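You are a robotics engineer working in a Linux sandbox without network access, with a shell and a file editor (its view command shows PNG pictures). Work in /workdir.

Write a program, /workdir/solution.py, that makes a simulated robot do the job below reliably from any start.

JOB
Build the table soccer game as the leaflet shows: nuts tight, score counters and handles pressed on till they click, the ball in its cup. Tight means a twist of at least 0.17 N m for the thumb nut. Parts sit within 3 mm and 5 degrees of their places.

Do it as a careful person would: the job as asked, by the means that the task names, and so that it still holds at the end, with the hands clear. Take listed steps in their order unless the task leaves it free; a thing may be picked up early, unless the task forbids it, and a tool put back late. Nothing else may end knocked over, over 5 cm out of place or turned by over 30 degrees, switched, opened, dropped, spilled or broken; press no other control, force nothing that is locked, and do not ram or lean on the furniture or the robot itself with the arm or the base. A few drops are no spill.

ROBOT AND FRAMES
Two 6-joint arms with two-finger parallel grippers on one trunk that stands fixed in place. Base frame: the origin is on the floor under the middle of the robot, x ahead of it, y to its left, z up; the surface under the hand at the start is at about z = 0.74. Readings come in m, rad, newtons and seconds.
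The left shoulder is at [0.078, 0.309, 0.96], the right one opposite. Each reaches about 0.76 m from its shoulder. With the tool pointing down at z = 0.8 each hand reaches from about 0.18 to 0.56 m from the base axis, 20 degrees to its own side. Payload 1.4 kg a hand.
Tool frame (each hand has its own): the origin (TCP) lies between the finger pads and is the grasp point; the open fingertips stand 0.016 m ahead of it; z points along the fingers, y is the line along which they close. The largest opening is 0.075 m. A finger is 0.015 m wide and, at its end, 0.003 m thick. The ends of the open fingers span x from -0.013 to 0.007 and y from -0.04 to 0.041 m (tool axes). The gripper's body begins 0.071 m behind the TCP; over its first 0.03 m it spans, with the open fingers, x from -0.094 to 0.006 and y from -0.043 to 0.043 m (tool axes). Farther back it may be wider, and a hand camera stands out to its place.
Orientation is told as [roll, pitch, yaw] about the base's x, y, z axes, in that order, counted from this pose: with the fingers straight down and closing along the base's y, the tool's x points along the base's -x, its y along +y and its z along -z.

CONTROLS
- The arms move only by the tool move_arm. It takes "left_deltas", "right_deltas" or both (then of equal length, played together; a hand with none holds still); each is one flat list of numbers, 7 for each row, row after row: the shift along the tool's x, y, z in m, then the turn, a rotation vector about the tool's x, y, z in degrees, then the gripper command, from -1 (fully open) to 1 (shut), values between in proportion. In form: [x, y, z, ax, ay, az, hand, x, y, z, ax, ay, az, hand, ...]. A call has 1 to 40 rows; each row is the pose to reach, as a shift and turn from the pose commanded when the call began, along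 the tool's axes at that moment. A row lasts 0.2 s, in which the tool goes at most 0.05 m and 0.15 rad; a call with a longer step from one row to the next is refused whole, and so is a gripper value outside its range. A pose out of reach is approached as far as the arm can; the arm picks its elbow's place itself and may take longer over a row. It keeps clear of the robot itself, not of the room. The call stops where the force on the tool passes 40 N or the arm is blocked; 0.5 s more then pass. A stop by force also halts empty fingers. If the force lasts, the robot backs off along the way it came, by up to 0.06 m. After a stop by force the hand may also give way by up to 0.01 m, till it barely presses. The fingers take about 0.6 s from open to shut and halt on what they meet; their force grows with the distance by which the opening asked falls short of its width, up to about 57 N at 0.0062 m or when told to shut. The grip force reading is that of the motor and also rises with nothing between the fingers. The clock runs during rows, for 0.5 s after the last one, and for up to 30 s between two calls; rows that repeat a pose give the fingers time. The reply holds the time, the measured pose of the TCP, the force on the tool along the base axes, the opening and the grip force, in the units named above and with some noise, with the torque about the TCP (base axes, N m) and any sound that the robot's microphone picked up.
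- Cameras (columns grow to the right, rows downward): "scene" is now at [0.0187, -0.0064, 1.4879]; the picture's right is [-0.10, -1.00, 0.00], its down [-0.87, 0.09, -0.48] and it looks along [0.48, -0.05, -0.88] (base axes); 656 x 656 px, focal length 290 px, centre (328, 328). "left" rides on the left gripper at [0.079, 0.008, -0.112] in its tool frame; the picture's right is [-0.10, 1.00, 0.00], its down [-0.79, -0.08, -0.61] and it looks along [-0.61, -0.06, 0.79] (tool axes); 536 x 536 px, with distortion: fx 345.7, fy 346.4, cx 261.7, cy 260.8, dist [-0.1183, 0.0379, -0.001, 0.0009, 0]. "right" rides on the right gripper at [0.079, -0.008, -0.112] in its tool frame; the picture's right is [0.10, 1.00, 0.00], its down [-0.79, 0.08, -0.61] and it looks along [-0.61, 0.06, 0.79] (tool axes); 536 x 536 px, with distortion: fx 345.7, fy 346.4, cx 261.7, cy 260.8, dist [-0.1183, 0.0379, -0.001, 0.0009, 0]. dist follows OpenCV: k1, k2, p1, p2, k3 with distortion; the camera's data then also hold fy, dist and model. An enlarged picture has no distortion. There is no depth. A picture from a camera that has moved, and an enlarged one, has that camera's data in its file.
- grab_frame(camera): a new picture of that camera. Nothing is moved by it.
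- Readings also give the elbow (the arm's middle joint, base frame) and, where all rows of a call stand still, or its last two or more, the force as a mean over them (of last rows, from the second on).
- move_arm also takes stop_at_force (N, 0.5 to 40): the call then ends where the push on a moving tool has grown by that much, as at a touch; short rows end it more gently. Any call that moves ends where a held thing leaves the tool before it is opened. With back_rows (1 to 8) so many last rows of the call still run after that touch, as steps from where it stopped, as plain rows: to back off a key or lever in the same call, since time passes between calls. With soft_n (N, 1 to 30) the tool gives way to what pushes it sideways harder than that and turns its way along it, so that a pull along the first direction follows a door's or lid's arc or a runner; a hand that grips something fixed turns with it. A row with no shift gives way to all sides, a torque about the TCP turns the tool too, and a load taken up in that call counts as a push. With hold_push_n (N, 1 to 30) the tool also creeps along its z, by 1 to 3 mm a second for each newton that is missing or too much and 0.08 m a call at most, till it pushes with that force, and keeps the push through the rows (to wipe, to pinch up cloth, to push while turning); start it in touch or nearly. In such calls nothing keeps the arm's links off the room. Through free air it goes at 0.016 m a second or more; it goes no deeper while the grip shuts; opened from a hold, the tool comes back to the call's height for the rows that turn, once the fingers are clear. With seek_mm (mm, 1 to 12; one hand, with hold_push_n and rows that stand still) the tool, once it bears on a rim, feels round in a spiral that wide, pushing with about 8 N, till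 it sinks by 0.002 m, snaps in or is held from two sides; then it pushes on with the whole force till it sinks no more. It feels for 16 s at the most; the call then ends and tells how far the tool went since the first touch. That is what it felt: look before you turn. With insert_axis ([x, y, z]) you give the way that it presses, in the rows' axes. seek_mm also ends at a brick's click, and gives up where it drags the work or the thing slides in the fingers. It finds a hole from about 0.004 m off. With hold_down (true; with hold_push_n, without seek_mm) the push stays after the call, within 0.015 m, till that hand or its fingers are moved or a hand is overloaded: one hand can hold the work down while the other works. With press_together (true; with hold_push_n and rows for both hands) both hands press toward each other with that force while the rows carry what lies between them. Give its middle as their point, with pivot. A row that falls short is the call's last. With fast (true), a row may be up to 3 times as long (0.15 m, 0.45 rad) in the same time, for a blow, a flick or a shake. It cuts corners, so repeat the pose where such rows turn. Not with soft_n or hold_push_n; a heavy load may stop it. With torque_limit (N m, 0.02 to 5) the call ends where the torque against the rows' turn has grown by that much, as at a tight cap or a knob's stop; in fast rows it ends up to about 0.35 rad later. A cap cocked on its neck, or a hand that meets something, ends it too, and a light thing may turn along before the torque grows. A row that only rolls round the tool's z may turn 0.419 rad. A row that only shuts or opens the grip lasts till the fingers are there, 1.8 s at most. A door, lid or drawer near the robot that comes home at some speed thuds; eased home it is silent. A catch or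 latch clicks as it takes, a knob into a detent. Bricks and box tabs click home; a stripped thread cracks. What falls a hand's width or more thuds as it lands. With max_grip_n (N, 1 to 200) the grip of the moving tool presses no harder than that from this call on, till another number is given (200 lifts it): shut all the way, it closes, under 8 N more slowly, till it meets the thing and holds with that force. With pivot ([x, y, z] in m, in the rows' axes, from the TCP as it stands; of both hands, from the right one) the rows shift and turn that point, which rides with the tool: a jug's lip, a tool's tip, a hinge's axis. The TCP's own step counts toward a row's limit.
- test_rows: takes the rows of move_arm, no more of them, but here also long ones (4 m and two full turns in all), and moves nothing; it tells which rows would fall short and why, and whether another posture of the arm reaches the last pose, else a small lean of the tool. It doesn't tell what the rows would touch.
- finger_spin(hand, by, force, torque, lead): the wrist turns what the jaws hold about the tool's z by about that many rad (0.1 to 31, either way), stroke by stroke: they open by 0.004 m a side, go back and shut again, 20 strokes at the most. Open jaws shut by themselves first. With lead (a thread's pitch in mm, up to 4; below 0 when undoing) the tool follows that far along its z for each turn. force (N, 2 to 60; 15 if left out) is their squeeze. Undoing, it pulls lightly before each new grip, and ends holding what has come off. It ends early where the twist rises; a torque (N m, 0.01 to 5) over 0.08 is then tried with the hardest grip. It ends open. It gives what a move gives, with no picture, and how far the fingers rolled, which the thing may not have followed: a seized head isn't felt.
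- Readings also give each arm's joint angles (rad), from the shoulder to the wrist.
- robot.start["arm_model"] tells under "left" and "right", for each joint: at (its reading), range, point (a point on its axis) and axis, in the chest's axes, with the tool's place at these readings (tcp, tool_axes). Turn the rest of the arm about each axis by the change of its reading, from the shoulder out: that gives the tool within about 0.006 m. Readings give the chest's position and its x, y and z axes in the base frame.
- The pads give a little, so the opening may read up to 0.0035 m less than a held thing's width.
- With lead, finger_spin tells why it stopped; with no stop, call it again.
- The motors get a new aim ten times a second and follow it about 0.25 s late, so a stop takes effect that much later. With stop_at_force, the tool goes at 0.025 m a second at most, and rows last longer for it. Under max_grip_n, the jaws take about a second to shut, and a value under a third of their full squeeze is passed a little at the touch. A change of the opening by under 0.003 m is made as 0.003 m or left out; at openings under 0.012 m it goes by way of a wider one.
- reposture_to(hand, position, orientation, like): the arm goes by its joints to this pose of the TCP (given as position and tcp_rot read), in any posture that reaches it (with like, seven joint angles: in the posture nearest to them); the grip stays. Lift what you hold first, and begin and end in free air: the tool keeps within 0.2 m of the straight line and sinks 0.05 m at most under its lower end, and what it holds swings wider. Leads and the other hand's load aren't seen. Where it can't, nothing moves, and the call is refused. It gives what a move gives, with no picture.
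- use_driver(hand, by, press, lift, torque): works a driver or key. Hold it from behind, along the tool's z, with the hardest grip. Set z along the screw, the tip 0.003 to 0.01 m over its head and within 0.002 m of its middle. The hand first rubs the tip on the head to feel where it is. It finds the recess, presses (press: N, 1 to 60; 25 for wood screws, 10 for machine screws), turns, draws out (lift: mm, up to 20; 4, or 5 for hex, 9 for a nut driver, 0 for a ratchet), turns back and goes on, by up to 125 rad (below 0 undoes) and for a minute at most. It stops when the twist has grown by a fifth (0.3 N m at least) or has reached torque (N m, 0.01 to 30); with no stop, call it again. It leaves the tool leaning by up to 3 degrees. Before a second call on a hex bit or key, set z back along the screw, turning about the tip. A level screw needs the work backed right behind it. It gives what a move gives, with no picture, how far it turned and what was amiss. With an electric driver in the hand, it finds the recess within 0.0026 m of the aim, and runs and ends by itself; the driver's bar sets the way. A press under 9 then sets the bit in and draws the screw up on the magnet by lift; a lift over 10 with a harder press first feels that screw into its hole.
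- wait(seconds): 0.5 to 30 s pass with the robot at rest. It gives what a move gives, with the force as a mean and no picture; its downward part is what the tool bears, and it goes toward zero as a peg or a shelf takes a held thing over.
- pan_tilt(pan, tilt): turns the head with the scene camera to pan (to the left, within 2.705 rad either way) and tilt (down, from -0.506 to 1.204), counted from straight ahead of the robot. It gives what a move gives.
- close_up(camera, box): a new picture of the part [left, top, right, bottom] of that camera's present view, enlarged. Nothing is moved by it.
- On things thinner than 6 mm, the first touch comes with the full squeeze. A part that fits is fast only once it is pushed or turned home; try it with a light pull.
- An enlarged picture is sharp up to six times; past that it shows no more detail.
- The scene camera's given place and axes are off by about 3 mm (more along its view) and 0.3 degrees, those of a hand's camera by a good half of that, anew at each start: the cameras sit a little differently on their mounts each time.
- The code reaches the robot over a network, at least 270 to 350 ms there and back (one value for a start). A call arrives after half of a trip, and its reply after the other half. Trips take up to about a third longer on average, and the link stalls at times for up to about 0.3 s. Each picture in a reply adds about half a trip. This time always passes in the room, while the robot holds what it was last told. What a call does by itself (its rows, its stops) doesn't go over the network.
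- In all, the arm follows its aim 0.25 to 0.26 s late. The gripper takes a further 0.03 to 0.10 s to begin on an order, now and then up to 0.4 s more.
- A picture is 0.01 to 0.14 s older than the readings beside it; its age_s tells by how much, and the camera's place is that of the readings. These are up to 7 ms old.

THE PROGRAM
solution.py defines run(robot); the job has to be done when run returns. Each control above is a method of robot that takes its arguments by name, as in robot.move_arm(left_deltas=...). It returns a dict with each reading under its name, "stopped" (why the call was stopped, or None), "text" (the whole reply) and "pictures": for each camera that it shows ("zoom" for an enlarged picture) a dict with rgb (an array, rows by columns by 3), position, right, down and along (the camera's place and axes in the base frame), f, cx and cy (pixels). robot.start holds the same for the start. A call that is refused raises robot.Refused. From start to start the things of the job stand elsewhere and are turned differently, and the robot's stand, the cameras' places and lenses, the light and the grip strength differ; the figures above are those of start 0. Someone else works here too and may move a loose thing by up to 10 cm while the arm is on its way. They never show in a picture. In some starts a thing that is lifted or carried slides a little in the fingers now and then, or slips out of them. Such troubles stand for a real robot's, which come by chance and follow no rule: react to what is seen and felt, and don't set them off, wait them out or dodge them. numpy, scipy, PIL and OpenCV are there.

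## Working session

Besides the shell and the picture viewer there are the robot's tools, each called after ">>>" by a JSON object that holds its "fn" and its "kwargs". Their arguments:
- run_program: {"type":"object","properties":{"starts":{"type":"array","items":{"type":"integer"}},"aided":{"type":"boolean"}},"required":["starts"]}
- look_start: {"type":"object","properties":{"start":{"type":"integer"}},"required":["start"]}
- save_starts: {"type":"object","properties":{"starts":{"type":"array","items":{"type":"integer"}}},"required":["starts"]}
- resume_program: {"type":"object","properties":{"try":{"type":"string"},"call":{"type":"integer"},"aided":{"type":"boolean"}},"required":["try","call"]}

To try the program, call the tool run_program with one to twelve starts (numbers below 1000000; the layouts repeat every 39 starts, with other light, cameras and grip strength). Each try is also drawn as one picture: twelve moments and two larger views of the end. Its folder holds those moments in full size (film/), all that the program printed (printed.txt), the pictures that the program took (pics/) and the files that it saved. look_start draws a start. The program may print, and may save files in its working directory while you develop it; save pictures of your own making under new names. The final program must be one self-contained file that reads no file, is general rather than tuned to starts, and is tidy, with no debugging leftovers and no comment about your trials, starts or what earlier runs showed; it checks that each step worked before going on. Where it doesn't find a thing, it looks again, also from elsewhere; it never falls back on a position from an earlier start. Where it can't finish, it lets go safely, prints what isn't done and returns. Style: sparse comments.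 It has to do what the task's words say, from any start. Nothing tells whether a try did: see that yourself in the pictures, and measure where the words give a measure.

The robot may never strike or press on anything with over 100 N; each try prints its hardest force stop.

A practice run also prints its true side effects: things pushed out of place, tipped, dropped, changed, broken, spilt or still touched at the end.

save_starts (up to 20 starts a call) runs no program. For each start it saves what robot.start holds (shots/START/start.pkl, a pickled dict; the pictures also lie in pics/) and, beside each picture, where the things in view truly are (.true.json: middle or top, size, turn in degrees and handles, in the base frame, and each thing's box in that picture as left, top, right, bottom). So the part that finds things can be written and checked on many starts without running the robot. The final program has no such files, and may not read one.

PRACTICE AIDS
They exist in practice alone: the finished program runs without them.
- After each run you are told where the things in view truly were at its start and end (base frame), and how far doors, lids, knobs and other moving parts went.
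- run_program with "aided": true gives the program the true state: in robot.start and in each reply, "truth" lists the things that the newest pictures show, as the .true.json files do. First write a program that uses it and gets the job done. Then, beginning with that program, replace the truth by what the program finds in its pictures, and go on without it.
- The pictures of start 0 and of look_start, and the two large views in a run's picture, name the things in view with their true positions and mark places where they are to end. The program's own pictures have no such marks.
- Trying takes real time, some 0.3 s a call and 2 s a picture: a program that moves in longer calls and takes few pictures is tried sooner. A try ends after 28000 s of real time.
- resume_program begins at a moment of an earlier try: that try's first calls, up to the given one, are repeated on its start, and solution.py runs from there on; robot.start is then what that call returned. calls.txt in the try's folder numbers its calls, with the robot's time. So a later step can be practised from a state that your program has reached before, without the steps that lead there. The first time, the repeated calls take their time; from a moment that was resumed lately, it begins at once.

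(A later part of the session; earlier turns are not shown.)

```bash
cd /workdir; cat src/e_arm.py src/i_plan.py
```

```text
# ---------------------------------------------------------------- moving an arm

STIFFNESS = np.array([80.0, 80.0, 80.0, 10.0, 10.0, 10.0])
FRICTION = rad([[0.28, 0.6, 0.55, 0.3, 0.3, 0.3], [-0.28, -0.9, -0.6, -0.4, -0.3, -0.3]])
SAG = rad([0, 0.05, 0.05, 0.38, 0.38, 0.38])
FLEX = 0.066
USUAL = np.r_[np.zeros(13), rad(-0.85), -0.002, -0.002]
RUN_UP = rad([0.7, 1.0, 1.0, 1.0, 1.0, 1.0])
OPEN = 0.075
PAD = np.array([-0.005, 0, 0.012])
HULL = np.array([(x * MM, s * y * MM, z * MM, 1) for x, y, z in ((-5, 43, 16), (4, 55, -25), (-52, 55, -25), (5, 60, -50),
                                                                 (-100, 55, -50), (-90, 35, -130), (95, 20, -105)) for s in (1, -1)])
LIMB = Body([box(-45, 300, -50, 50, -50, 80)], step=100)


class Trouble(Exception):
    pass


def divided(aims, limit):
    """The arms' commands, with more put in wherever a row would be longer than the limit allows."""
    paths, counts = {arm: [arm.aim, *path] for arm, path in aims.items()}, 1
    for arm, path in paths.items():
        poses = [links(arm.side, q)[2] for q in path]
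        steps = np.array([gap(a, b) for a, b in zip(poses, poses[1:])]).reshape(-1, 2, 3)
        counts = np.maximum(counts, np.ceil((norm(steps, axis=2) / limit).max(1)).astype(int))
    return {arm: [q for a, b, n in zip(path, path[1:], counts) for q in np.linspace(a, b, n + 1)[1:]] for arm, path in paths.items()}


def drive(aims, **options):
    """Plays joint commands on one or both arms. False if the move was cut short."""
    aims = divided(aims, np.array([0.047, 0.14]) * (3 if options.get("fast") else 1))
    for i in range(0, len(next(iter(aims.values()))), 40):
        rows = {arm.side + "_deltas": arm.rows(path[i:i + 40]) for arm, path in aims.items()}
        robot = next(iter(aims)).robot
        try:
            reply = robot.move_arm(**rows, **options)
        except robot.Refused as refusal:
            raise Trouble(f"a move was refused: {refusal}")
        short = "out of reach" in reply["text"]
        for arm, path in aims.items():
            arm.read(reply)
            arm.aim = path[i:i + 40][-1]
            if reply["stopped"] or short:
                arm.aim, arm.exact = arm.q, False
        if reply["stopped"] or short:
            return False
    return True


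def camera_pose(picture):
    u, _, v = np.linalg.svd(np.array([picture["right"], picture["down"], picture["along"]]).T)
    return frame(picture["position"], u @ v)


def roomy(side, T):
    """Whether the hand and its camera keep away from the plate and the column that carry the arm."""
    P = T[..., :3, :] @ HULL.T
    plate = P[..., 0, :] + 3 * np.maximum(P[..., 2, :] - 0.88, 0)
    column = norm(P[..., :2, :] - BASE[side][:2, None], axis=-2)
    return (plate.min(-1) > 0.184) & (column.min(-1) > 0.095) & (column[..., -2:].mean(-1) > 0.106)


class Arm:
    """One arm. Poses are true ones; q holds joint readings, and aim the joint angles last commanded.

    errors: six joint offsets, the camera's shift and turn, the base's tilt and height, the wrist's offset.
    """

    def __init__(self, robot, side):
        self.robot, self.side = robot, side
        self.errors = USUAL
        self.friction = FRICTION.copy()
        self.opening, self.shade, self.clicks = OPEN, WOOD, 0
        self.lens = robot.start["pictures"][side]
        self.read(robot.start)
        self.aim, self.exact = self.q, False
        self.mount = inv(links(side, self.q)[2]) @ camera_pose(self.lens)

    def read(self, reply):
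        R = Rotation.from_euler("xyz", reply[self.side + "_tcp_rot"]).as_matrix() @ DOWN
        self.q = joints(self.side, frame(reply[self.side + "_position"], R))
        self.width = reply[self.side + "_grip_width"]
        self.reply = reply
        self.clicks += any(sound in str(reply.get("heard")) for sound in ("snap", "click"))

    def bend(self, q):
        return self.errors[:6] + SAG * weight_torques(*links(self.side, q))

    @property
    def footing(self):
        return frame(BASE[self.side] + Z * self.errors[14], turn([*self.errors[12:14], 0])) @ frame(-BASE[self.side])

    def pose_at(self, q):
        axes, _, T = links(self.side, q + self.bend(q))
        return self.footing @ shifted(T, axes[4] * self.errors[15])

    def reading_for(self, T):
        T = inv(self.footing) @ T
        axes = links(self.side, joints(self.side, T))[0]
        q = joints(self.side, shifted(T, -axes[4] * self.errors[15]))
        return q - self.bend(q - self.errors[:6])

    def slack(self, T):
        """How far the nearest joint stays from its limit, in rad."""
        q = joints(self.side, inv(self.footing) @ T)
        straight = q[..., 2] - BEND - max(self.errors[2], 0)
        q = q - self.errors[:6]
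        room = np.minimum(q - LOW, HIGH - q)
        room[..., 2] = np.minimum(0.4 * (straight - 0.4), HIGH[2] - q[..., 2])
        return room.min(-1)

    @property
    def pose(self):
        return self.pose_at(self.q)

    @property
    def strained(self):
        """The pose while it presses: the links then give, too."""
        return self.pose_at(self.q - FLEX * (self.aim - self.q))

    @property
    def eye(self):
        return nudge(self.mount, self.errors[6:12])

    @property
    def hand(self):
        return hand_at(round(self.width / MM))

    def paced(self, path, pace=1.0):
        """Rows along a joint path that start and end gently."""
        path = [q for a, b in zip(path, path[1:]) for q in np.linspace(a, b, int(np.abs(b - a).max() / 0.2) + 1, False)] + [path[-1]]
        poses = [links(self.side, q)[2] for q in path]
        steps = np.array([gap(a, b) for a, b in zip(poses, poses[1:])])
        cost = np.max([norm(steps[:, :3], axis=1) / 0.04, norm(steps[:, 3:], axis=1) / 0.115,
                       np.abs(np.diff(path, axis=0)).max(1) / 0.16], 0)
        s = np.r_[0, np.cumsum(cost / pace + 1e-9)]
        for n in itertools.count(2):
            speed = np.minimum(1, np.minimum(np.arange(1, n + 1) * 0.45, (np.arange(n, 0, -1) - 0.55) * 0.4))
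            if speed.sum() >= s[-1]:
                at = np.cumsum(speed) * s[-1] / speed.sum()
                return list(np.array([np.interp(at, s, joint) for joint in np.transpose(path)]).T)

    def line(self, A, B, pace=1.0):
        step = np.r_[B[:3, 3] - A[:3, 3], rotvec(A[:3, :3].T @ B[:3, :3])]
        n = 2 + int(norm(step[:3]) / 0.02 + norm(step[3:]) / 0.1)
        return self.paced([self.reading_for(frame(A[:3, 3] + t * step[:3], A[:3, :3] @ turn(t * step[3:])))
                           for t in np.linspace(0, 1, n)], pace)

    def leading(self, path):
        """Commands that run ahead of a path by what friction holds each joint back."""
        last, ahead, aims = self.q, np.clip(self.aim - self.q, *self.friction[::-1] * 1.3), []
        for q in path:
            moving = np.abs(q - last) > rad(0.04)
            ahead = np.where(moving, np.where(q > last, *self.friction), ahead)
            last = np.where(moving, q, last)
            aims.append(last + ahead)
        return aims

    def rows(self, aims):
        start = links(self.side, self.aim)[2]
        steps = np.array([gap(start, links(self.side, q)[2]) for q in aims])
        grip = np.full(len(aims), np.clip(1 - 2 * self.opening / OPEN, -1, 1))
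        return np.c_[steps[:, :3], np.degrees(steps[:, 3:]), grip].ravel().tolist()

    def send(self, aims, **options):
        return drive({self: aims}, **options)

    def anchor(self):
        """Makes the commanded pose known again after a move that was cut short."""
        T = links(self.side, self.q)[2]
        try:
            reply = self.robot.reposture_to(
                hand=self.side, position=T[:3, 3].tolist(), like=self.reply[self.side + "_joint angles"],
                orientation=Rotation.from_matrix(T[:3, :3] @ DOWN).as_euler("xyz").tolist())
        except self.robot.Refused:
            return
        self.aim, self.exact = self.q, True
        self.read(reply)

    def effort(self, q, force):
        """How far the commands must lie beyond a posture for the fingertips to exert this force."""
        axes, at, T = links(self.side, q + self.bend(q))
        return np.sum(np.cross(put(T, PAD) - at, force) * axes, 1) / STIFFNESS

    def strength(self, T, way):
        """The hardest push along a way whose commands stay within what the arm accepts."""
        q = self.reading_for(T)
        start, effort = links(self.side, q)[2], self.effort(q, way)
        lag = gap(start, links(self.side, q + effort)[2])
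        for force in min(0.096 / norm(lag[:3]), 0.38 / norm(lag[3:]), 40) * np.array([1, 0.85, 0.7, 0.5]):
            aim = q + effort * force
            if min((aim - LOW).min(), (HIGH - aim).min(), aim[2] - BEND - 0.1) > 0.02 and roomy(self.side, links(self.side, aim)[2]):
                return force
        return 0.0

    def follow(self, path, rest=1, free=True, **options):
        before = ([self.q] * 3 + path)[-4]
        aims = self.leading(path)
        done = self.send(aims + aims[-1:] * rest, **options)
        if done and free and rest:
            slid = path[-1] - before
            for way, sign in enumerate((1, -1)):
                seen = (sign * slid > rad(0.15)) & (sign * slid < rad(2.5))
                lag = FRICTION[way] + np.clip(self.aim - self.q - FRICTION[way], -rad(0.6), rad(0.6))
                self.friction[way] += 0.3 * seen * (lag - self.friction[way])
        return done

    def ramp(self, aim, rows=3, **options):
        """Shifts the commands evenly, in at least so many rows."""
        rows = max(rows, int(np.abs(aim - self.aim).max() / 0.04) + 1)
        return self.send(list(np.linspace(self.aim, aim, rows + 1)[1:]), **options)

    def relax(self):
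        self.ramp(self.q, 2)

    def glide(self, T, pace=1.0, **options):
        return self.follow(self.line(self.pose, T, pace), **options)

    def peck(self, T, way, depth=0.0, back=0.009):
        """Draws back and comes up to a pose along a line, and on by a depth. Every joint comes from the
        same side each time, so that friction repeats itself."""
        steps = np.r_[np.linspace(-back, -0.002, 6), np.arange(-0.0005, depth, 0.0015), depth]
        path = np.array([self.reading_for(shifted(T, way * s)) for s in steps])
        run = path[5] - path[0]
        extra = np.where(run < -rad(0.1), -1, 1) * np.maximum(RUN_UP - np.abs(run), 0)
        path -= np.outer(np.clip(1 - np.arange(len(path)) / 5, 0, 1) ** 1.3, extra)
        clear = self.pose
        clear = shifted(clear, way * min((T[:3, 3] - clear[:3, 3]) @ way - back, 0))
        lead_in = self.paced([self.q, self.reading_for(clear), path[0]], 0.3)
        return self.follow(lead_in + list(path), 2, free=False)

    def grip(self, opening, **options):
        self.opening = opening
        return self.send([self.aim], **options)

    def shut(self, **options):
        """Closes the fingers, and waits till they stand still."""
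        self.opening = 0
        self.send([(self.aim + self.q) / 2], **options)
        for _ in range(4):
            before = self.width
            self.send([self.aim])
            if before - self.width < MM:
                return

    def holding(self):
        self.shut()
        return self.width > 0.002

    def bear(self, path, force):
        """Commands that follow a path while the fingertips exert a force."""
        return [aim + self.effort(q, force) for aim, q in zip(self.leading(path), path)]

    def lifted(self, T, rise):
        """This pose raised, and drawn in or pushed out as far as the arm's reach and its column demand."""
        T = shifted(T, Z * rise)
        for _ in range(25):
            q, outward = self.reading_for(T), unit((put(T, -HAND) - BASE[self.side]) * [1, 1, 0])
            if not roomy(self.side, T):
                T = shifted(T, (outward + X) * 0.002)
            elif q[2] - BEND < 0.42 or q[3] > HIGH[3] - 0.02:
                T = shifted(T, outward * -0.004)
            else:
                break
        return T

    def bulk(self):
        """The bodies that make up this arm where it stands."""
        axes, at, T = links(self.side, self.q + self.bend(self.q))
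        limbs = [frame(a, np.transpose([unit(b - a), axes[1], np.cross(unit(b - a), axes[1])]))
                 for a, b in (at[1:3], at[2:4])]
        return [(self.hand, T, 8 * MM)] + [(LIMB, L, 8 * MM) for L in limbs]

    def snap(self, points=None, margin=12):
        """An enlarged picture that takes in these points, or the whole view."""
        lens, size = self.lens, len(self.lens["rgb"])
        middle, half = np.full(2, size / 2), size / 2
        if points is not None:
            q = put(inv(self.pose @ self.eye), points)
            xy = np.clip(q[:, :2] / np.maximum(q[:, 2:], 0.01), -1, 1)
            r2 = np.sum(xy ** 2, 1, keepdims=True)
            uv = xy * (1 + lens["dist"][0] * r2 + lens["dist"][1] * r2 ** 2) * lens["f"] + [lens["cx"], lens["cy"]]
            low, high = np.clip(uv.min(0) - margin, 0, size), np.clip(uv.max(0) + margin, 0, size)
            half = max((high - low).max() / 2, size / 10)
            middle = np.clip((low + high) / 2, half, size - half)
        box = np.clip(np.r_[middle - half, middle + half], 0, size).round().tolist()
        picture = self.robot.close_up(camera=self.side, box=box)["pictures"]["zoom"]
        self.q = joints(self.side, camera_pose(picture) @ inv(self.mount))
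        return picture

    def viewpoints(self, target, distance, slants=(0, 15, 30, 45, 55), yaws=range(-180, 180, 15)):
        """Tool poses from which the camera sees a point clear of the fingers, the handiest first."""
        ray = np.array([-np.sin(rad(18)), 0, np.cos(rad(18))])
        R = np.array([turn(Z * rad(yaw)) @ turn(Y * rad(18 - slant)) @ DOWN for slant in slants for yaw in yaws])
        T = np.tile(np.eye(4), (len(R), 1, 1))
        T[:, :3, :3], T[:, :3, 3] = R, target - R @ (ray * distance + self.mount[:3, 3])
        cost = norm((joints(self.side, T) - self.q) * [1.5, 1, 1, 1, 1, 1], axis=1)
        cost += np.repeat(slants, len(yaws)) / 25
        T = T[np.argsort(cost)]
        return T[(self.slack(T) > 0.08) & roomy(self.side, T)]
# ---------------------------------------------------------------- choosing grips and stopovers

class Hop:
    """One carry: the hand, its pose on the thing, the openings at either end, and where the thing goes.

    stop counts among the stopovers and is negative at the end of the way; cost is that of the whole way.
    """

    def __init__(self, arm, grasp, width, openings, pose, stop, cost):
        self.arm, self.grasp, self.width, self.openings = arm, grasp, width, openings
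        self.pose, self.stop, self.cost = pose, stop, cost


def tilt_of(T):
    return np.degrees(np.arccos(np.clip(-T[..., 2, 2], -1, 1)))


def efforts(arms, kind, poses):
    """For each pose of a thing, and each arm and grip in turn: how awkward that is, or inf."""
    costs = np.full((len(poses), len(arms), len(kind.grasps)), np.inf, np.float32)
    lowest = np.array([put(G, hand_at(round(width / MM) + 6).corners) for G, width in zip(kind.grasps, kind.widths)])
    attitudes, group = np.unique(np.round(poses[:, 2], 4) + 0.0, axis=0, return_inverse=True)
    for k, up in enumerate(attitudes):
        askew = np.abs(kind.grasps[:, :3, 1] @ up[:3])
        usable = np.flatnonzero((askew < 0.3) & ((lowest @ up[:3]).min(1) + up[3] > TABLE + 1.2 * MM))
        rows = np.flatnonzero(group.ravel() == k)
        for part in np.array_split(rows, 1 + len(rows) * len(usable) // 30000):
            W = poses[part, None] @ kind.grasps[usable]
            for a, arm in enumerate(arms):
                slack = arm.slack(W)
                cost = kind.costs[usable] + 40 * askew[usable] ** 2 + (tilt_of(W) / 35) ** 2 + 1.2 * np.exp(-np.maximum(slack, 0) / 0.07)
                costs[part[:, None], a, usable] = np.where((slack > 0.035) & roomy(arm.side, W), cost, np.inf)
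    return costs.reshape(len(poses), -1)


def widest(room, W, width):
    """The opening with which the hand fits round a thing here, and what the lack of space and earlier misses cost."""
    for margin, cost in ((16, 0), (10, 0.4), (6, 1)):
        opening = min(round(width / MM) + margin, 75)
        clear = room.around(hand_at(opening), W)
        if clear > 1.5 * MM:
            return opening * MM, cost + 0.5 * (clear < 4 * MM) + 1.2 * room.missed(W)
    return None, np.inf


def route(arms, room, thing, ends, stops=None, there=None):
    """The first carry on the easiest way to one of the ends, or None.

    ends: poses and their costs. stops: poses to set it down in on the way, those it then lies in, and their costs.
    Costs are given for each pose, or for each pose and grip. there: the room at the ends, if it differs.
    """
    kind, count = thing.kind, len(ends[0])
    stops = stops or (np.zeros((0, 4, 4)), np.zeros((0, 4, 4)), np.zeros(0))
    start = thing.pose if thing.base else kind.settled(thing.pose)
    places = np.r_[[start], stops[1]], np.r_[ends[0], stops[0]]
    take, give = costs = [efforts(arms, kind, poses) for poses in places]
    give.T[:, :count] += np.transpose(ends[1])
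    give.T[:, count:] += np.transpose(stops[2])
    finals, openings = places[1][:count, None] @ kind.grasps, {}
    for _ in range(1000):
        value = np.r_[np.zeros(count), np.full(len(stops[2]), np.inf)].astype(np.float32)
        for _ in range(5 if len(stops[2]) else 1):
            onward = give + value[:, None]
            total = take + onward.min(0) + 2
            value[count:] = total[1:].min(1)
        if np.isinf(total[0].min()):
            return None
        chain, at = [], 0
        while not chain or at > 0:
            grip = total[at].argmin()
            to = onward[:, grip].argmin()
            chain += [(0, at, grip), (1, to, grip)]
            at = to - count + 1
        worse = 0
        for key in chain:
            if key not in openings:
                side, node, grip = key
                g = grip % len(kind.grasps)
                W = places[side][node] @ kind.grasps[g]
                opening, extra = widest(side and there or room, W, kind.widths[g])
                alike = np.argwhere(np.abs(finals - W).max((2, 3)) < 1e-6) if side and node < count else [(node, g)]
                for (n, g), a in itertools.product(alike, range(len(arms))):
                    openings[side, n, a * len(kind.grasps) + g] = opening
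                    costs[side][n, a * len(kind.grasps) + g] += extra
                worse += extra
        if not worse:
            _, to, grip = chain[1]
            a, g = divmod(grip, len(kind.grasps))
            log("route", kind.name, len(chain) // 2, "hops", round(float(total[0].min()), 1), arms[a].side, len(openings), "checks", places[1][to][:2, 3] * 1000,
                "tilts", tilt_of(start @ kind.grasps[g]).round(), tilt_of(places[1][to] @ kind.grasps[g]).round())
            return Hop(arms[a], kind.grasps[g], kind.widths[g], [openings[key] for key in chain[:2]], places[1][to], to - count, total[0].min())


def free_spots(kind, taken):
    """Ways to set a thing down clear of the taken cells: as placed, as it then lies, and how cramped."""
    space, rng = distance_from(taken), np.random.default_rng(0)
    P = GROUND[48:190:6, 70:440:6].reshape(-1, 3)
    P = P[space[cells(P)] > 0.015]
    outline = kind.body.p[::max(len(kind.body.p) // 60, 1)]
    placed = np.array([flat(0, 0, rad(yaw), 0) @ poise for yaw in range(0, 360, 15) for poise in kind.poises])
    lying = np.array([shifted(kind.settled(T), -Z * TABLE) for T in placed])
    way, at = rng.integers(len(placed), size=20000), rng.integers(len(P), size=20000)
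    clear = space[cells(np.array([put(T, outline) for T in lying])[way] + P[at, None])].min(1)
    best = np.argsort(-np.minimum(clear, 0.04) - 0.025 * rng.random(len(clear)))[:160000 // len(kind.grasps)]
    best = best[clear[best] > 0.012]
    placed, lying = placed[way[best]], lying[way[best]]
    placed[:, :3, 3] += P[at[best]]
    lying[:, :3, 3] += P[at[best]]
    return placed, lying, np.maximum(0.04 - clear[best], 0) * 40 + 3 * norm(placed[:, 2, :3] - lying[:, 2, :3], axis=1)


def touching(point, way, attitudes):
    """The poses, with these attitudes, in which the tip of the shut fingers meets a face that looks against the way."""
    corners = box(-12, 2, -3, 3, 16, 16)[0] * MM @ np.transpose(attitudes, (0, 2, 1))
    depths = corners @ way
    deepest = depths.max(1, keepdims=True)
    weights = np.exp((depths - deepest) / 0.002)
    contact = np.sum(corners * weights[..., None], 1) / weights.sum(1, keepdims=True)
    poses = np.tile(np.eye(4), (len(attitudes), 1, 1))
    poses[:, :3, :3], poses[:, :3, 3] = attitudes, point - contact - way * (deepest - contact @ way[:, None])
    return poses


def leaning(toward, swings, tilts):
    """Attitudes of the tool that point down and toward a level direction, at every roll."""
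    return [turn(Z * swing) @ turn(np.cross(toward, Z) * tilt) @ turn(Z * roll) @ DOWN
            for tilt in rad(tilts) for swing in rad(swings) for roll in rad(range(0, 360, 15))]


def underside(poses, body):
    return (poses[..., 2, :3] @ body.corners.T).min(-1) + poses[..., 2, 3] - TABLE


def poke(arm, room, point, way):
    """The pose in which shut fingers can push hardest on a face that looks against the way, and how hard."""
    hand = hand_at(0)
    if abs(way[2]) > 0.5:
        attitudes = leaning(X, range(0, 360, 60), (1, 8, 15))
    else:
        attitudes = leaning(way, (-25, -12, 0, 12, 25), (42, 50, 58, 66, 75))
    poses = touching(point, way, attitudes)
    poses = poses[(arm.slack(poses) > 0.08) & roomy(arm.side, poses) & (underside(poses, hand) > 0.02)]
    for force, T in sorted(((arm.strength(T, way), T) for T in poses), key=lambda offer: -offer[0] - 5 * (offer[1][:3, 2] @ way)):
        back = shifted(T, -0.02 * way)
        if arm.slack(back) > 0.05 and min(room.around(hand, shifted(T, -0.004 * way)), room.around(hand, back)) > 0.0025:
            return T, force
    return None, 0.0


def stroke(arms, room, centre):
    """The arm that can turn a nut farthest clockwise in one grip, and its poses about the nut's middle."""
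    best = 1, None, None
    for arm, tilt in itertools.product(arms, (0, -7, 7, -14, 14, 21, 28, 33)):
        grasp = grasps((0, 0, 0), Y, 24.6, 2.5, tilts=[tilt])[0][0]
        poses = np.array([frame(R=turn(-Z * a)) @ grasp for a in rad(range(0, 360, 6))])
        W = frame(centre) @ poses
        fine = (arm.slack(W) > 0.06) & roomy(arm.side, W)
        if rad(6 * fine.sum() - 2 * abs(tilt)) > best[0]:
            fine[fine] = [room.around(hand_at(42), T) > 0.002 for T in W[fine]]
            order = np.roll(np.arange(len(fine)), -fine.argmin())
            for run in np.split(order, np.flatnonzero(~fine[order])):
                best = max(best, (rad(6 * len(run) - 2 * abs(tilt)), arm, poses[run[1:]]), key=lambda offer: offer[0])
    return best[1:]


def tow(arms, room, thing, fixed, taken):
    """A way to drag a thing under shut fingers to where it is easier to grip: the arm, its pose and the shift.

    The thing keeps off the fixed cells, and if it can off the taken ones.
    """
    kind, T, hand = thing.kind, thing.kind.settled(thing.pose), hand_at(0)
    shifts = np.array([turn(Z * a)[:, 0] * far for a in rad(range(0, 360, 12)) for far in np.arange(0.03, 0.22, 0.02)])
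    ends = np.array([shifted(T, d) for d in shifts])
    swept = cells(put(T, kind.body.p[::max(len(kind.body.p) // 80, 1)]) + np.linspace(0.15, 1, 12)[:, None, None, None] * shifts[:, None])
    clear = distance_from(taken)[swept].min(2)
    beyond = np.maximum(REACH[cells(ends[:, :3, 3])] - 0.52, 0)
    costs = np.minimum(efforts(arms, kind, ends).min(1), 5 if REACH[cells(T[:3, 3])] > 0.5 else 100) + 15 * beyond + 6 * norm(shifts, axis=1)
    costs += 50 * np.maximum(0.03 * min(1 + thing.doubts, 3) - clear[-1], 0) + 6 * np.mean(clear < 0.004, 0) + 100 * fixed[swept].any((0, 2))
    long = kind.body.high * np.eye(3)[kind.body.high.argmax()]
    middle = put(T, (kind.body.low + kind.body.high) / 2)
    middle[2] = put(T, kind.body.corners)[:, 2].max()
    offers = []
    for arm, share in itertools.product(arms, (0, -0.4, 0.4, -0.8, 0.8) if long.max() > 0.025 else (0,)):
        point = middle + T[:3, :3] @ long * share * [1, 1, 0]
        outward = unit((point - BASE[arm.side]) * [1, 1, 0])
        poses = touching(point + 0.002 * outward, -Z, leaning(outward, (-30, -15, 0, 15, 30), range(15, 68, 6)))
        for W in poses[(arm.slack(poses) > 0.03) & (underside(poses, hand) > middle[2] - TABLE - 0.003)]:
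            offers.append((1.5 * abs(share) + tilt_of(W) / 40 + 0.03 / arm.slack(W) + room.missed(W), arm, W))
    offers = (offer for offer in sorted(offers, key=lambda offer: offer[0]) if room.around(hand, offer[2]) > 0.004)
    best = 50, None
    for extra, arm, W in itertools.islice(offers, 60):
        for i in np.argsort(costs)[:40]:
            end = shifted(W, shifts[i])
            if costs[i] + extra < best[0] and arm.slack(end) > 0.05 and roomy(arm.side, end) and all(
                    room.around(hand, shifted(W, shifts[i] * t)) > 0.003 for t in (1, 0.75, 0.5, 0.25)):
                best = costs[i] + extra, (arm, W, shifts[i])
    return best[1]
```

```bash
cd /workdir; cat dev/x8.py dev/rec.py dev/ck.py dev/lf.sh; du -sh runs; df -h /workdir /tmp
```

```text
# ======================== dev scenarios
class Cap(BaseException): pass
DROPS = {}
_travel = Scene.travel
def _dropping(self, arm, T, rest=2, alone=True):
    if _TAPE[0].t > CAP: raise Cap()
    load = self.load(arm)
    key = load and next((k for k in DROPS if k in load.kind.name and DROPS[k]), None)
    if key and (DROPS[key][0] == 'table' or norm((T @ load.local - self.case.pose)[:2, 3]) < 0.22):
        where = DROPS[key].pop(0)
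        P = np.r_[arm.hand.corners, put(load.local, load.body.corners)]
        if where == 'table':
            W = shifted(arm.pose, 0.03 * unit((T - arm.pose)[:3, 3] * [1, 1, 0]))
        else:
            d = (self.case.pose - T @ load.local)[:3, 3] * [1, 1, 0]
            W = shifted(T, d * min(0.075 / norm(d), 1) + [0, 0.01, 0])
            W = W @ frame(R=turn(Z * 0.25 * np.sign(arm.reading_for(W)[5])))
        _travel(self, arm, arm.lifted(W, max(-self.headroom(W, P), 0)), 0)
        log('TEST DROP', load.kind.name, where, load.pose[:3, 3] * 1000)
        arm.grip(OPEN)
        raise Trouble('test drop')
    return _travel(self, arm, T, rest, alone)
Scene.travel = _dropping


def run(robot):
    robot = Tape(robot)
    S = Job(robot)
    start = int(os.getcwd().split('start')[-1])
    steps, drops, light = PLANS.get(start, (range(8), {}, False))
    DROPS.update(drops)
    S.steps = [S.steps[i][:1] if light and i in (4, 5, 6) else S.steps[i] for i in steps]
    if light == 'weak':
        S.steps[-1] = [handle_seat(r) for r in S.steps[0]]
        S.press = lambda loads, limit: Job.press(S, loads, 10)
    elif light is True: S.screw = S.clamp = S.centre = lambda seat: None
    try:
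        S.survey(); checkpoint(S, True)
        if light == 'tip':
            for k, g in enumerate(S.loose_parts(GOAL)):
                placed, _, costs = free_spots(GOAL, S.taken(g)); sel = placed[:, 2, 0] * (1 - 2 * k) > 0.5
                for _ in range(3):
                    hop = route(S.arms, S.room(g), g, (placed[sel], costs[sel]))
                    if hop and g in S.things and S.take(g, hop):
                        S.lay(g, hop.pose, hop.openings[1]); log('TIPPED', g.pose[:3] @ np.diag([1, 1, 1, 1000])); S.recover(g); log('NOW', S.things[-1].pose[:3] @ np.diag([1, 1, 1, 1000])); break
        for step in S.steps:
            try: S.work_through(step)
            except Exception as e:
                log('GAVE UP', e, '' if isinstance(e, Trouble) else traceback.format_exc()); print('GAVE UP', repr(e)); checkpoint(S)
                if not GO_ON: break
                try: S.regroup()
                except Trouble: pass
        S.finish()
        log('END', [s.name for s in S.seats() if not s.done]); print('not done:', [s.name for s in S.seats() if not s.done])
    except (Exception, Cap):
        log(traceback.format_exc()); print(traceback.format_exc()[-300:]); checkpoint(S)


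# ======================== dev recorder
import pickle, time as _time, traceback
np.set_printoptions(precision=2, suppress=True, linewidth=190)


class Tape:
    def __init__(s, robot):
        s.r, s.start, s.Refused, s.n, s.t = robot, robot.start, robot.Refused, 0, 0.0
        s.f = getattr(robot, 'replay', False) is not True; s.k = 0
        s.keep('start', {}, robot.start); _TAPE[0] = s

    def keep(s, name, k, r, rgb=False):
        if s.f:
            if isinstance(r, dict):
                r = dict(r, pictures={c: {a: b for a, b in p.items() if a != 'rgb' or rgb} for c, p in r.get('pictures', {}).items()})
            with open(f'tape{s.k // 150:02d}.pkl', 'ab') as f: pickle.dump((name, k, r), f)
            s.k += 1

    def __getattr__(s, name):
        def call(**k):
            try:
                r = getattr(s.r, name)(**k)
            except s.Refused as e:
                s.keep(name, k, str(e)); log('REFUSED', name, e); raise
            s.n += 1; s.t = r.get('time', s.t); s.keep(name, k, r)
            if r.get('stopped'): log('STOPPED', name, r['stopped'])
            if 'out of reach' in r.get('text', ''): log([l for l in r['text'].split('\n') if 'out of reach' in l])
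            for key in r:
                if 'sound' in key or 'heard' in key: log(key, r[key])
            return r
        return call


def mmd(g): return np.r_[np.asarray(g[:3]) * 1000, np.degrees(g[3:])]
def truth(r, name): return [t for t in r.get('truth', []) if name in t['name']]
_TAPE = [None]
def log(*a):
    t = _TAPE[0]
    if t is not None and t.f:
        with open('log.txt', 'a') as f: print(f'[{t.n} {t.t:.0f}s]', *a, file=f)
    else: print(*a)


# ======================== dev checkpoints
import os, sys
def _named():
    g = globals(); out = {}
    for k in [*LOOSE, *RODS, CASE, RACK]: out['K' + k.name] = k; out['B' + k.name] = k.body
    out['KFULL'] = FULL_RACK; out['BFULL'] = FULL_RACK.body
    for n in ('Thing', 'Scene', 'Arm', 'Calibration', 'View', 'Body', 'Hands', 'Planner', 'Job', 'Seat', 'Hop'):
        if n in g: out['C' + n] = g[n]
    return out
def save_state(S, name, album=False):
    ids = {id(v): k for k, v in _named().items()}; ids[id(S.left.robot)] = 'robot'
    class P(pickle.Pickler):
        def persistent_id(s, o): return ids.get(id(o))
    keep = S.album
    if not album: S.album = []
    with open(name, 'wb') as f: P(f).dump({k: v for k, v in S.__dict__.items() if not callable(v)})
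    S.album = keep
def load_state(S, robot, name):
    names = dict(_named(), robot=robot)
    class U(pickle.Unpickler):
        def persistent_load(s, k): return names[k]
    S.__dict__.update(U(open(name, 'rb')).load()); return S
def checkpoint(S, album=False):
    t = _TAPE[0]
    try: save_state(S, f'state{t.n:04d}.pkl', album); log('CHECKPOINT', t.n)
    except Exception as e: log('CHECKPOINT FAILED', e)


_measure = Hands.measure
def _logged_measure(self, thing, views, spread, T=None):
    T0 = thing.pose if T is None else T
    found = _measure(self, thing, views, spread, T)
    t = _TAPE[0]
    if t is not None and t.f:
        vs = []
        for v in views:
            new = not hasattr(v, 'vid')
            if new: v.vid = (t.n, id(v))
            vs.append(dict(vid=v.vid, pose=v.pose, f=v.f, centre=v.centre, width=v.arm.width, tool=v.arm.pose_at(v.q),
                           jpg=cv2.imencode('.jpg', v.image[..., ::-1], [1, 96])[1] if new else None))
        with open('fits.pkl', 'ab') as f:
            pickle.dump(dict(n=t.n, kind=thing.kind.name, views=vs, T0=T0, spread=spread, pose=found.pose, score=found.score,
                             others=[(o.kind.name, o.pose) for o in self.things if o is not thing]), f)
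    return found
Hands.measure = _logged_measure
#!/bin/bash
# lf.sh RUN from to [pattern to drop]: compact log
awk -F'[][ ]' -v a=$2 -v b=$3 '$2>=a && $2<=b' /workdir/runs/$1/log.txt | grep -v "${4:-  fit \|hover\|at grasp\|CHECKP\|laid}" | sed 's/array//g; s/  */ /g; s/\(\.[0-9]\)[0-9]*/\1/g; s/\[ /[/g' | cut -c1-${5:-150}
--- context 8
Real time: ~1 s per sim s early, ~2.2 s late (more contacts); a full job ~100+ min. Files >40MB lost on restart. Run 040 = first full-pipeline batch.
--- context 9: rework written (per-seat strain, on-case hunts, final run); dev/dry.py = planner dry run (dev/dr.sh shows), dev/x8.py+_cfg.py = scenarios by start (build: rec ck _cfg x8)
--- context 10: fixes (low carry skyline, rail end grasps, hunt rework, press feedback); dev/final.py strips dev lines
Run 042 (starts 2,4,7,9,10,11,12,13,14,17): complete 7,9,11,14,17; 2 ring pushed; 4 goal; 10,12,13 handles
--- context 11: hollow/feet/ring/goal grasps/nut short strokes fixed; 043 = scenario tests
5.9G	runs
Filesystem      Size  Used Avail Use% Mounted on
/dev/vda        252G  7.5G   74G  10% /
/dev/vda        252G  7.5G   74G  10% /
```

```bash
cd /workdir; cat src/h_scene.py; cat src/a_base.py | head -30
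```

```text
# ---------------------------------------------------------------- the scene

CRUISE = 0.11
PARK = {"left": frame((0.28, 0.42, 0.97), DOWN), "right": frame((0.28, -0.42, 0.97), DOWN)}
REACH = np.minimum(*(norm(CELLS - base[:2], axis=2) for base in BASE.values()))
BLOCK = Body([box(-150, 150, -95, 95, -1, 58)], step=100)


def cells(P):
    return tuple(np.moveaxis(np.clip(np.rint((P[..., :2] - CORNER) / CELL).astype(int), 0, np.array(GRID) - 1), -1, 0))


def footprint(bodies):
    mask = np.zeros(GRID, np.uint8)
    for body, T, *_ in bodies:
        cv2.fillConvexPoly(mask, cv2.convexHull(np.int32((put(T, body.corners)[:, 1::-1] - CORNER[::-1]) / CELL + 0.5)), 1)
    return mask > 0


def distance_from(mask):
    return cv2.distanceTransform(np.uint8(~mask), cv2.DIST_L2, 5) * CELL


class Thing:
    """A body whose pose is kept relative to what carries it: a hand, another thing or nothing."""

    def __init__(self, kind, pose, base=None):
        self.kind, self.body = kind, kind.body
        self.move(pose, base)
        self.gripped = self.rested = None
        self.faced, self.fast, self.stuck, self.doubts = kind not in (GOAL, HANDLE), False, False, 0

    def move(self, pose, base=None):
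        self.base, self.local = base, pose if base is None else inv(base.pose) @ pose

    @property
    def pose(self):
        return self.local if self.base is None else self.base.pose @ self.local

    def box(self, margin=0.0):
        return put(self.pose, list(itertools.product(*zip(self.body.low - margin, self.body.high + margin))))


class Room:
    """What a hand or a part could run into, and the hand poses at which something went amiss."""

    def __init__(self, things, heights, misses):
        self.things, self.heights, self.misses = [(t.body, inv(t.pose), t.box(0.02)) for t in things], heights, misses
        self.points = np.concatenate([put(t.pose, t.body.p) for t in things])

    def missed(self, W):
        return sum(norm(W[:3, 3] - M[:3, 3]) < 0.025 and norm(W[:3, :3] - M[:3, :3]) < 0.4 for M in self.misses)

    def around(self, body, T):
        """The clearance of a body, up to 0.02 m, from all but the table."""
        P = put(T, np.r_[body.p, body.corners])
        tall = self.heights[cells(P)]
        least = np.min(P[:, 2] - TABLE - tall, initial=0.02, where=tall > 0)
        for other, back, bounds in self.things:
            near = P[np.all((P > bounds.min(0)) & (P < bounds.max(0)), 1)]
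            if len(near):
                least = min(least, other.distance(put(back, near)).min())
        near = put(inv(T), self.points[self.points[:, 2] > P[:, 2].min() - 0.01])
        near = near[np.all((near > body.low - 0.02) & (near < body.high + 0.02), 1)]
        return min(least, body.distance(near).min()) if len(near) else least


class Scene:
    """What is known of the table, and the ways to move over it and learn more."""

    def __init__(self, robot):
        self.arms = self.left, self.right = Arm(robot, "left"), Arm(robot, "right")
        self.calibration = Calibration(self.arms)
        self.things, self.album, self.misses = [], [], []
        self.table = CELLS[..., 0] > 0.15
        self.heights = np.float32((CELLS[..., 0] > 0.7) | (CELLS[..., 1] > 0.52)) * 0.22

    def other(self, arm):
        return self.right if arm is self.left else self.left

    def bodies(self, *but):
        return [(thing.body, thing.pose, 2 * MM) for thing in self.things if thing not in but]

    def room(self, *but):
        return Room([thing for thing in self.things if thing not in but], self.heights, self.misses)

    def look(self, arm, points=None):
        picture = arm.snap(points)
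        screens = [(hand_at(round(arm.width / MM), False), arm.pose, 2 * MM), *self.other(arm).bulk()]
        view = View(picture, arm.pose @ arm.eye, screens, self.bodies(), self.table, arm.shade)
        view.arm, view.q, arm.shade = arm, arm.q, view.shade
        return view

    def headroom(self, T, points, skyline=None):
        """How far these points of the tool stay above a skyline, or above the cruising height and all that is tall."""
        P = put(T, points)
        least = np.maximum(CRUISE, self.heights[cells(P)] + 0.02) if skyline is None else skyline[cells(P)]
        return (P[:, 2] - TABLE - least).min()

    def skyline(self, load):
        """The heights at which a load is carried: clear of all things, yet low, so that a slip does little harm."""
        slopes = [thing.box()[:, 2].max() - TABLE - np.maximum(distance_from(footprint([(thing.body, thing.pose)])) - 0.02, 0)
                  for thing in self.things if thing is not load]
        return np.max([self.heights + 0.008, *slopes], 0) + 0.022

    def load(self, arm):
        """What a hand should be holding, if anything."""
        return next((thing for thing in self.things if thing.base is arm), None)

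    def travel(self, arm, T, rest=2, alone=True):
        """Up, across and down to a pose; if alone, with the other arm out of the way."""
        def raised(T):
            for _ in range(2):
                T = arm.lifted(T, max(extra - self.headroom(T, points, skyline), 0))
            return T

        if alone:
            self.park(self.other(arm))
        load, points, skyline, pace = self.load(arm), np.r_[arm.hand.corners, arm.hand.p[::3]], None, 1.0
        if load:
            points, skyline = np.r_[points, put(load.local, load.body.p[::3])], self.skyline(load)
            pace = 0.35 if load.kind is BALL else 0.75
        for extra in (0, 0.04):
            if not arm.exact:
                arm.glide(raised(arm.pose))
                arm.anchor()
            A, A2, B2 = arm.pose, raised(arm.pose), raised(T)
            poses = np.array([raised(arm.pose_at(q)) for q in np.linspace(*map(arm.reading_for, (A2, B2)), 18)])
            heights = poses[:, 2, 3]
            dips = np.minimum(np.maximum.accumulate(heights), np.maximum.accumulate(heights[::-1])[::-1]) - heights
            path = arm.paced([arm.reading_for(arm.lifted(*lift)) for lift in zip(poses, dips)], pace)
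            if norm(gap(A, A2)) > 0.003:
                path = arm.line(A, A2, pace) + path
            if norm(gap(T, B2)) > 0.003:
                path += arm.line(B2, T, pace)
            if arm.follow(path, rest=rest):
                return
            if load and not arm.holding():
                raise Trouble(f"the {load.kind.name} was dropped")
        raise Trouble("a move was cut short")

    def visit(self, arm, T):
        """Takes an empty hand toward a viewpoint, and looks from where it has got to."""
        arm.opening = OPEN
        with contextlib.suppress(Trouble):
            self.travel(arm, T)
        return self.look(arm)

    def park(self, arm):
        if norm(gap(arm.pose, PARK[arm.side])[:3]) > 0.05:
            self.travel(arm, PARK[arm.side], 0, False)

    def nearest(self, point):
        return sorted(self.arms, key=lambda arm: norm(BASE[arm.side] - point) + 0.2 * norm(arm.pose[:3, 3] - point))

    def overlook(self, point, distance, count=1, arms=None, slants=(0, 15, 30, 45, 55)):
        """Takes an empty hand to look at a point, from so many sides."""
        views = []
        for arm in arms or self.nearest(point):
            for T in arm.viewpoints(point, distance, slants):
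                apart = all(norm((T @ arm.eye - view.pose)[:3, 3]) > 0.4 * distance for view in views)
                if len(views) < count and apart and self.headroom(T, hand_at(75).corners) > -0.015:
                    views.append(self.visit(arm, T))
            if views:
                return views
        raise Trouble("a place cannot be looked at")

    # ------------------------------------------------------------ the first survey

    def discover(self, arm, kind, places):
        """Looks for a landmark from here, and then over each of these places."""
        for place in [None, *places]:
            view = self.overlook(np.array([*place, TABLE]), 0.36, 1, [arm], (15, 30))[0] if place else self.look(arm)
            self.album.append(view)
            found = find_landmark(view, kind)
            if found.score > 0.6 and found.count > 250:
                thing = Thing(kind, found.pose)
                thing.mark = self.calibration.landmark(found.pose)
                self.things.append(thing)
                self.sighted(view, found, thing)
                return thing
        raise Trouble(f"the {kind.name} was not found")

    def sighted(self, view, found, landmark):
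        self.calibration.add(view, found, landmark.mark)
        for thing in self.things:
            thing.move(self.calibration.pose(thing.mark))
        for view in self.album:
            view.pose = view.arm.pose_at(view.q) @ view.arm.eye

    def calibrate(self, arm, count):
        """Looks at the landmarks from the postures that tell most about the arm's errors."""
        calibration, done = self.calibration, []
        for _ in range(count):
            offers = []
            for thing, (distance, x) in itertools.product(self.things, ((0.25, -0.08), (0.3, 0.04), (0.38, 0), (0.45, 0))):
                for T in arm.viewpoints(thing.pose[:3, 3] + [x, 0, 0.03], distance, (0, 20, 40, 55), range(-180, 180, 30)):
                    q = arm.reading_for(T)
                    if self.headroom(T, arm.hand.corners) > 0.03 and all(np.abs(q - p).max() > 0.35 for p in done):
                        A, noise = calibration.linear(arm, q, thing.pose, thing.mark)
                        news = np.linalg.solve(noise + loose(0.3, 0.1), A @ calibration.spread @ A.T)
                        offers.append((np.linalg.slogdet(np.eye(6) + news)[1] - 0.6 * np.abs(q - arm.q).max(), T, thing))
            if not offers:
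                return
            _, T, thing = max(offers, key=lambda offer: offer[0])
            done.append(arm.reading_for(T))
            view = self.visit(arm, T)
            self.album.append(view)
            found = fit([view], thing.body, thing.pose, calibration.doubt(view, thing.pose, thing.mark))
            if found.score < 0.62:
                found = max(found, find_landmark(view, thing.kind), key=lambda f: f.score)
            if found.score > 0.6 and found.count > 150:
                self.sighted(view, found, thing)

    def sweep(self, arm, wanted, most, before=(), distance=0.31):
        """Yields views that between them cover the wanted cells, as far as this arm can see them."""
        def covered(eye):
            q = put(inv(eye), P)
            far, (x, y) = norm(q, axis=1), q[:, :2].T / np.abs(q[:, 2])
            shown = (q[:, 2] > 0) & (np.abs(x) < 0.7) & (y > -0.72) & (y < -0.08) & (far < 0.47) & (eye[2, 3] - TABLE > 0.62 * far)
            q = put(back, P[shown])
            shown[shown] = BLOCK.inside(q) | ~BLOCK.hides(q, put(back, eye[:3, 3]), 0)
            return shown

        P, back = GROUND[::8, ::8][wanted[::8, ::8]], inv(self.case.pose)
        enough = min(12, 0.15 * len(P))
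        for view in before:
            P = P[~covered(view.pose)]
        targets = np.unique(np.round(P / 0.1), axis=0) * [0.1, 0.1, 0] + Z * TABLE
        T = np.array([T for p in targets for T in arm.viewpoints(p, distance, (5, 25, 40), range(-180, 180, 45))
                      if self.headroom(T, arm.hand.corners) > 0.01])
        covers = np.array([covered(t @ arm.eye) for t in T])
        for _ in range(most if len(T) else 0):
            best = np.argmax(covers.sum(1) / (1.5 + np.abs(joints(arm.side, T) - arm.q).max(1)))
            if covers[best].sum() <= enough:
                return
            covers = covers[:, ~covers[best]]
            yield self.visit(arm, T[best])

    def survey(self):
        wanted = self.table & (REACH < 0.76) & (np.abs(CELLS[..., 1]) < 0.62)
        self.park(self.left)
        self.case = self.discover(self.right, CASE, [(0.45, -0.15), (0.45, -0.35), (0.45, 0)])
        self.calibrate(self.right, 7)
        self.album += self.sweep(self.right, wanted & (CELLS[..., 1] < 0), 8, self.album)
        self.park(self.right)
        rack = self.discover(self.left, FULL_RACK, [(0.42, 0.42), (0.58, 0.42), (0.45, 0.2)])
        self.calibrate(self.left, 9)
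        self.album += self.sweep(self.left, wanted, 8, self.album)
        self.rack = Thing(RACK, rack.pose)
        self.things = [self.case, self.rack]
        self.things += [Thing(kind, rack.pose @ frame(np.array([x, 0, 45]) * MM), self.rack) for kind, x in zip(RODS, RACKED)]
        chart = Chart(self.album, self.bodies())
        self.map_table(chart)
        self.collect(chart)
        self.map_heights(chart)

    def map_table(self, chart):
        clear = cv2.morphologyEx(np.uint8(chart.layer() > 0.7), cv2.MORPH_OPEN, np.ones((7, 7)))
        taken = footprint(self.bodies())
        labels = cv2.connectedComponents(clear | (distance_from(taken) < 0.015), connectivity=4)[1]
        top = np.isin(labels, labels[taken]) & (clear > 0)
        self.table = cv2.fillConvexPoly(np.zeros(GRID, np.uint8), cv2.convexHull(np.argwhere(top)[:, ::-1].copy()), 1) > 0

    def map_heights(self, chart):
        """Carves the space over unexplained cells wherever a view looked through it at the bare table."""
        x, y = np.moveaxis(CELLS, -1, 0)
        margins = (x > 0.64) & (y > -0.45) | (x > 0.28) & (y > self.rack.pose[1, 3])
        solid = margins & (chart.layer() < 0.4) & (distance_from(footprint(self.bodies())) > 0.03)
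        through = [cv2.erode(np.uint8(view.bare & free), np.ones((5, 5))) for view, free in zip(chart.views, chart.free)]
        heights = np.zeros(GRID, np.float32)
        for level in np.arange(0.02, 0.25, 0.02):
            for view, mask in zip(chart.views, through):
                if view.pose[2, 3] > TABLE + level + 0.03:
                    ahead = (GROUND + Z * level - view.pose[:3, 3]) @ view.pose[:3, 2] > 0.03
                    solid &= ~(ahead & (view.from_above(mask, level) > 0.9))
            heights[cv2.morphologyEx(np.uint8(solid), cv2.MORPH_OPEN, np.ones((5, 5))) > 0] = level + 0.02
        self.heights = cv2.dilate(heights, np.ones((7, 7)))

    def candidates(self, chart, kind, count, rests=None, floors=(0.0,)):
        """Things of a kind that a chart may show, each with its worth from 0 to 1."""
        offers, base = [], chart.base
        allowed = distance_from(footprint([(base.body, base.pose)]) if base else self.table) < 0.01
        for floor in floors:
            spots = [spot for spot in chart.spot(kind, rests, count=100, floor=floor) if allowed[cells(spot[1][:3, 3])]]
            for likeness, T in spots[:count]:
                found, overlap = chart.examine(kind, T)
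                if found.score > (0.45 if base else 0.3) and overlap > 0.5:
                    offers.append((likeness * found.score * overlap, Thing(kind, found.pose if base else kind.settled(found.pose), base)))
        return offers

    def collect(self, chart):
        """Adds the loose things that the first survey shows."""
        offers = [offer for kind, count in LOOSE.items() for offer in self.candidates(chart, kind, count + 14, [0])]
        added = []
        for worth, thing in sorted(offers, key=lambda offer: -offer[0]):
            own = footprint([(thing.body, thing.pose)])
            shared = (own & footprint([(t.body, t.pose) for t in added])).sum() / own.sum()
            if worth > 0.12 and shared < 0.25 and sum(t.kind is thing.kind for t in added) < LOOSE[thing.kind]:
                added.append(thing)
                log("found", thing.kind.name, thing.pose[:2, 3] * 1000, round(np.degrees(yaw_of(thing.pose))), round(worth, 2))
        self.things += added

"""Builds the table soccer game with two arms, guided by the hand cameras."""
import contextlib
import functools
import itertools

import cv2
import numpy as np
from scipy.spatial.transform import Rotation

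MM = 1e-3
TABLE = 0.74
X, Y, Z = np.eye(3)
DOWN = np.diag([-1.0, 1.0, -1.0])
norm = np.linalg.norm
rad = np.radians


# ---------------------------------------------------------------- frames

def turn(w):
    return cv2.Rodrigues(np.asarray(w, float))[0]


def rotvec(R):
    return Rotation.from_matrix(R).as_rotvec()


def frame(p=(0, 0, 0), R=None):
    T = np.eye(4)
    T[:3, 3] = p
```

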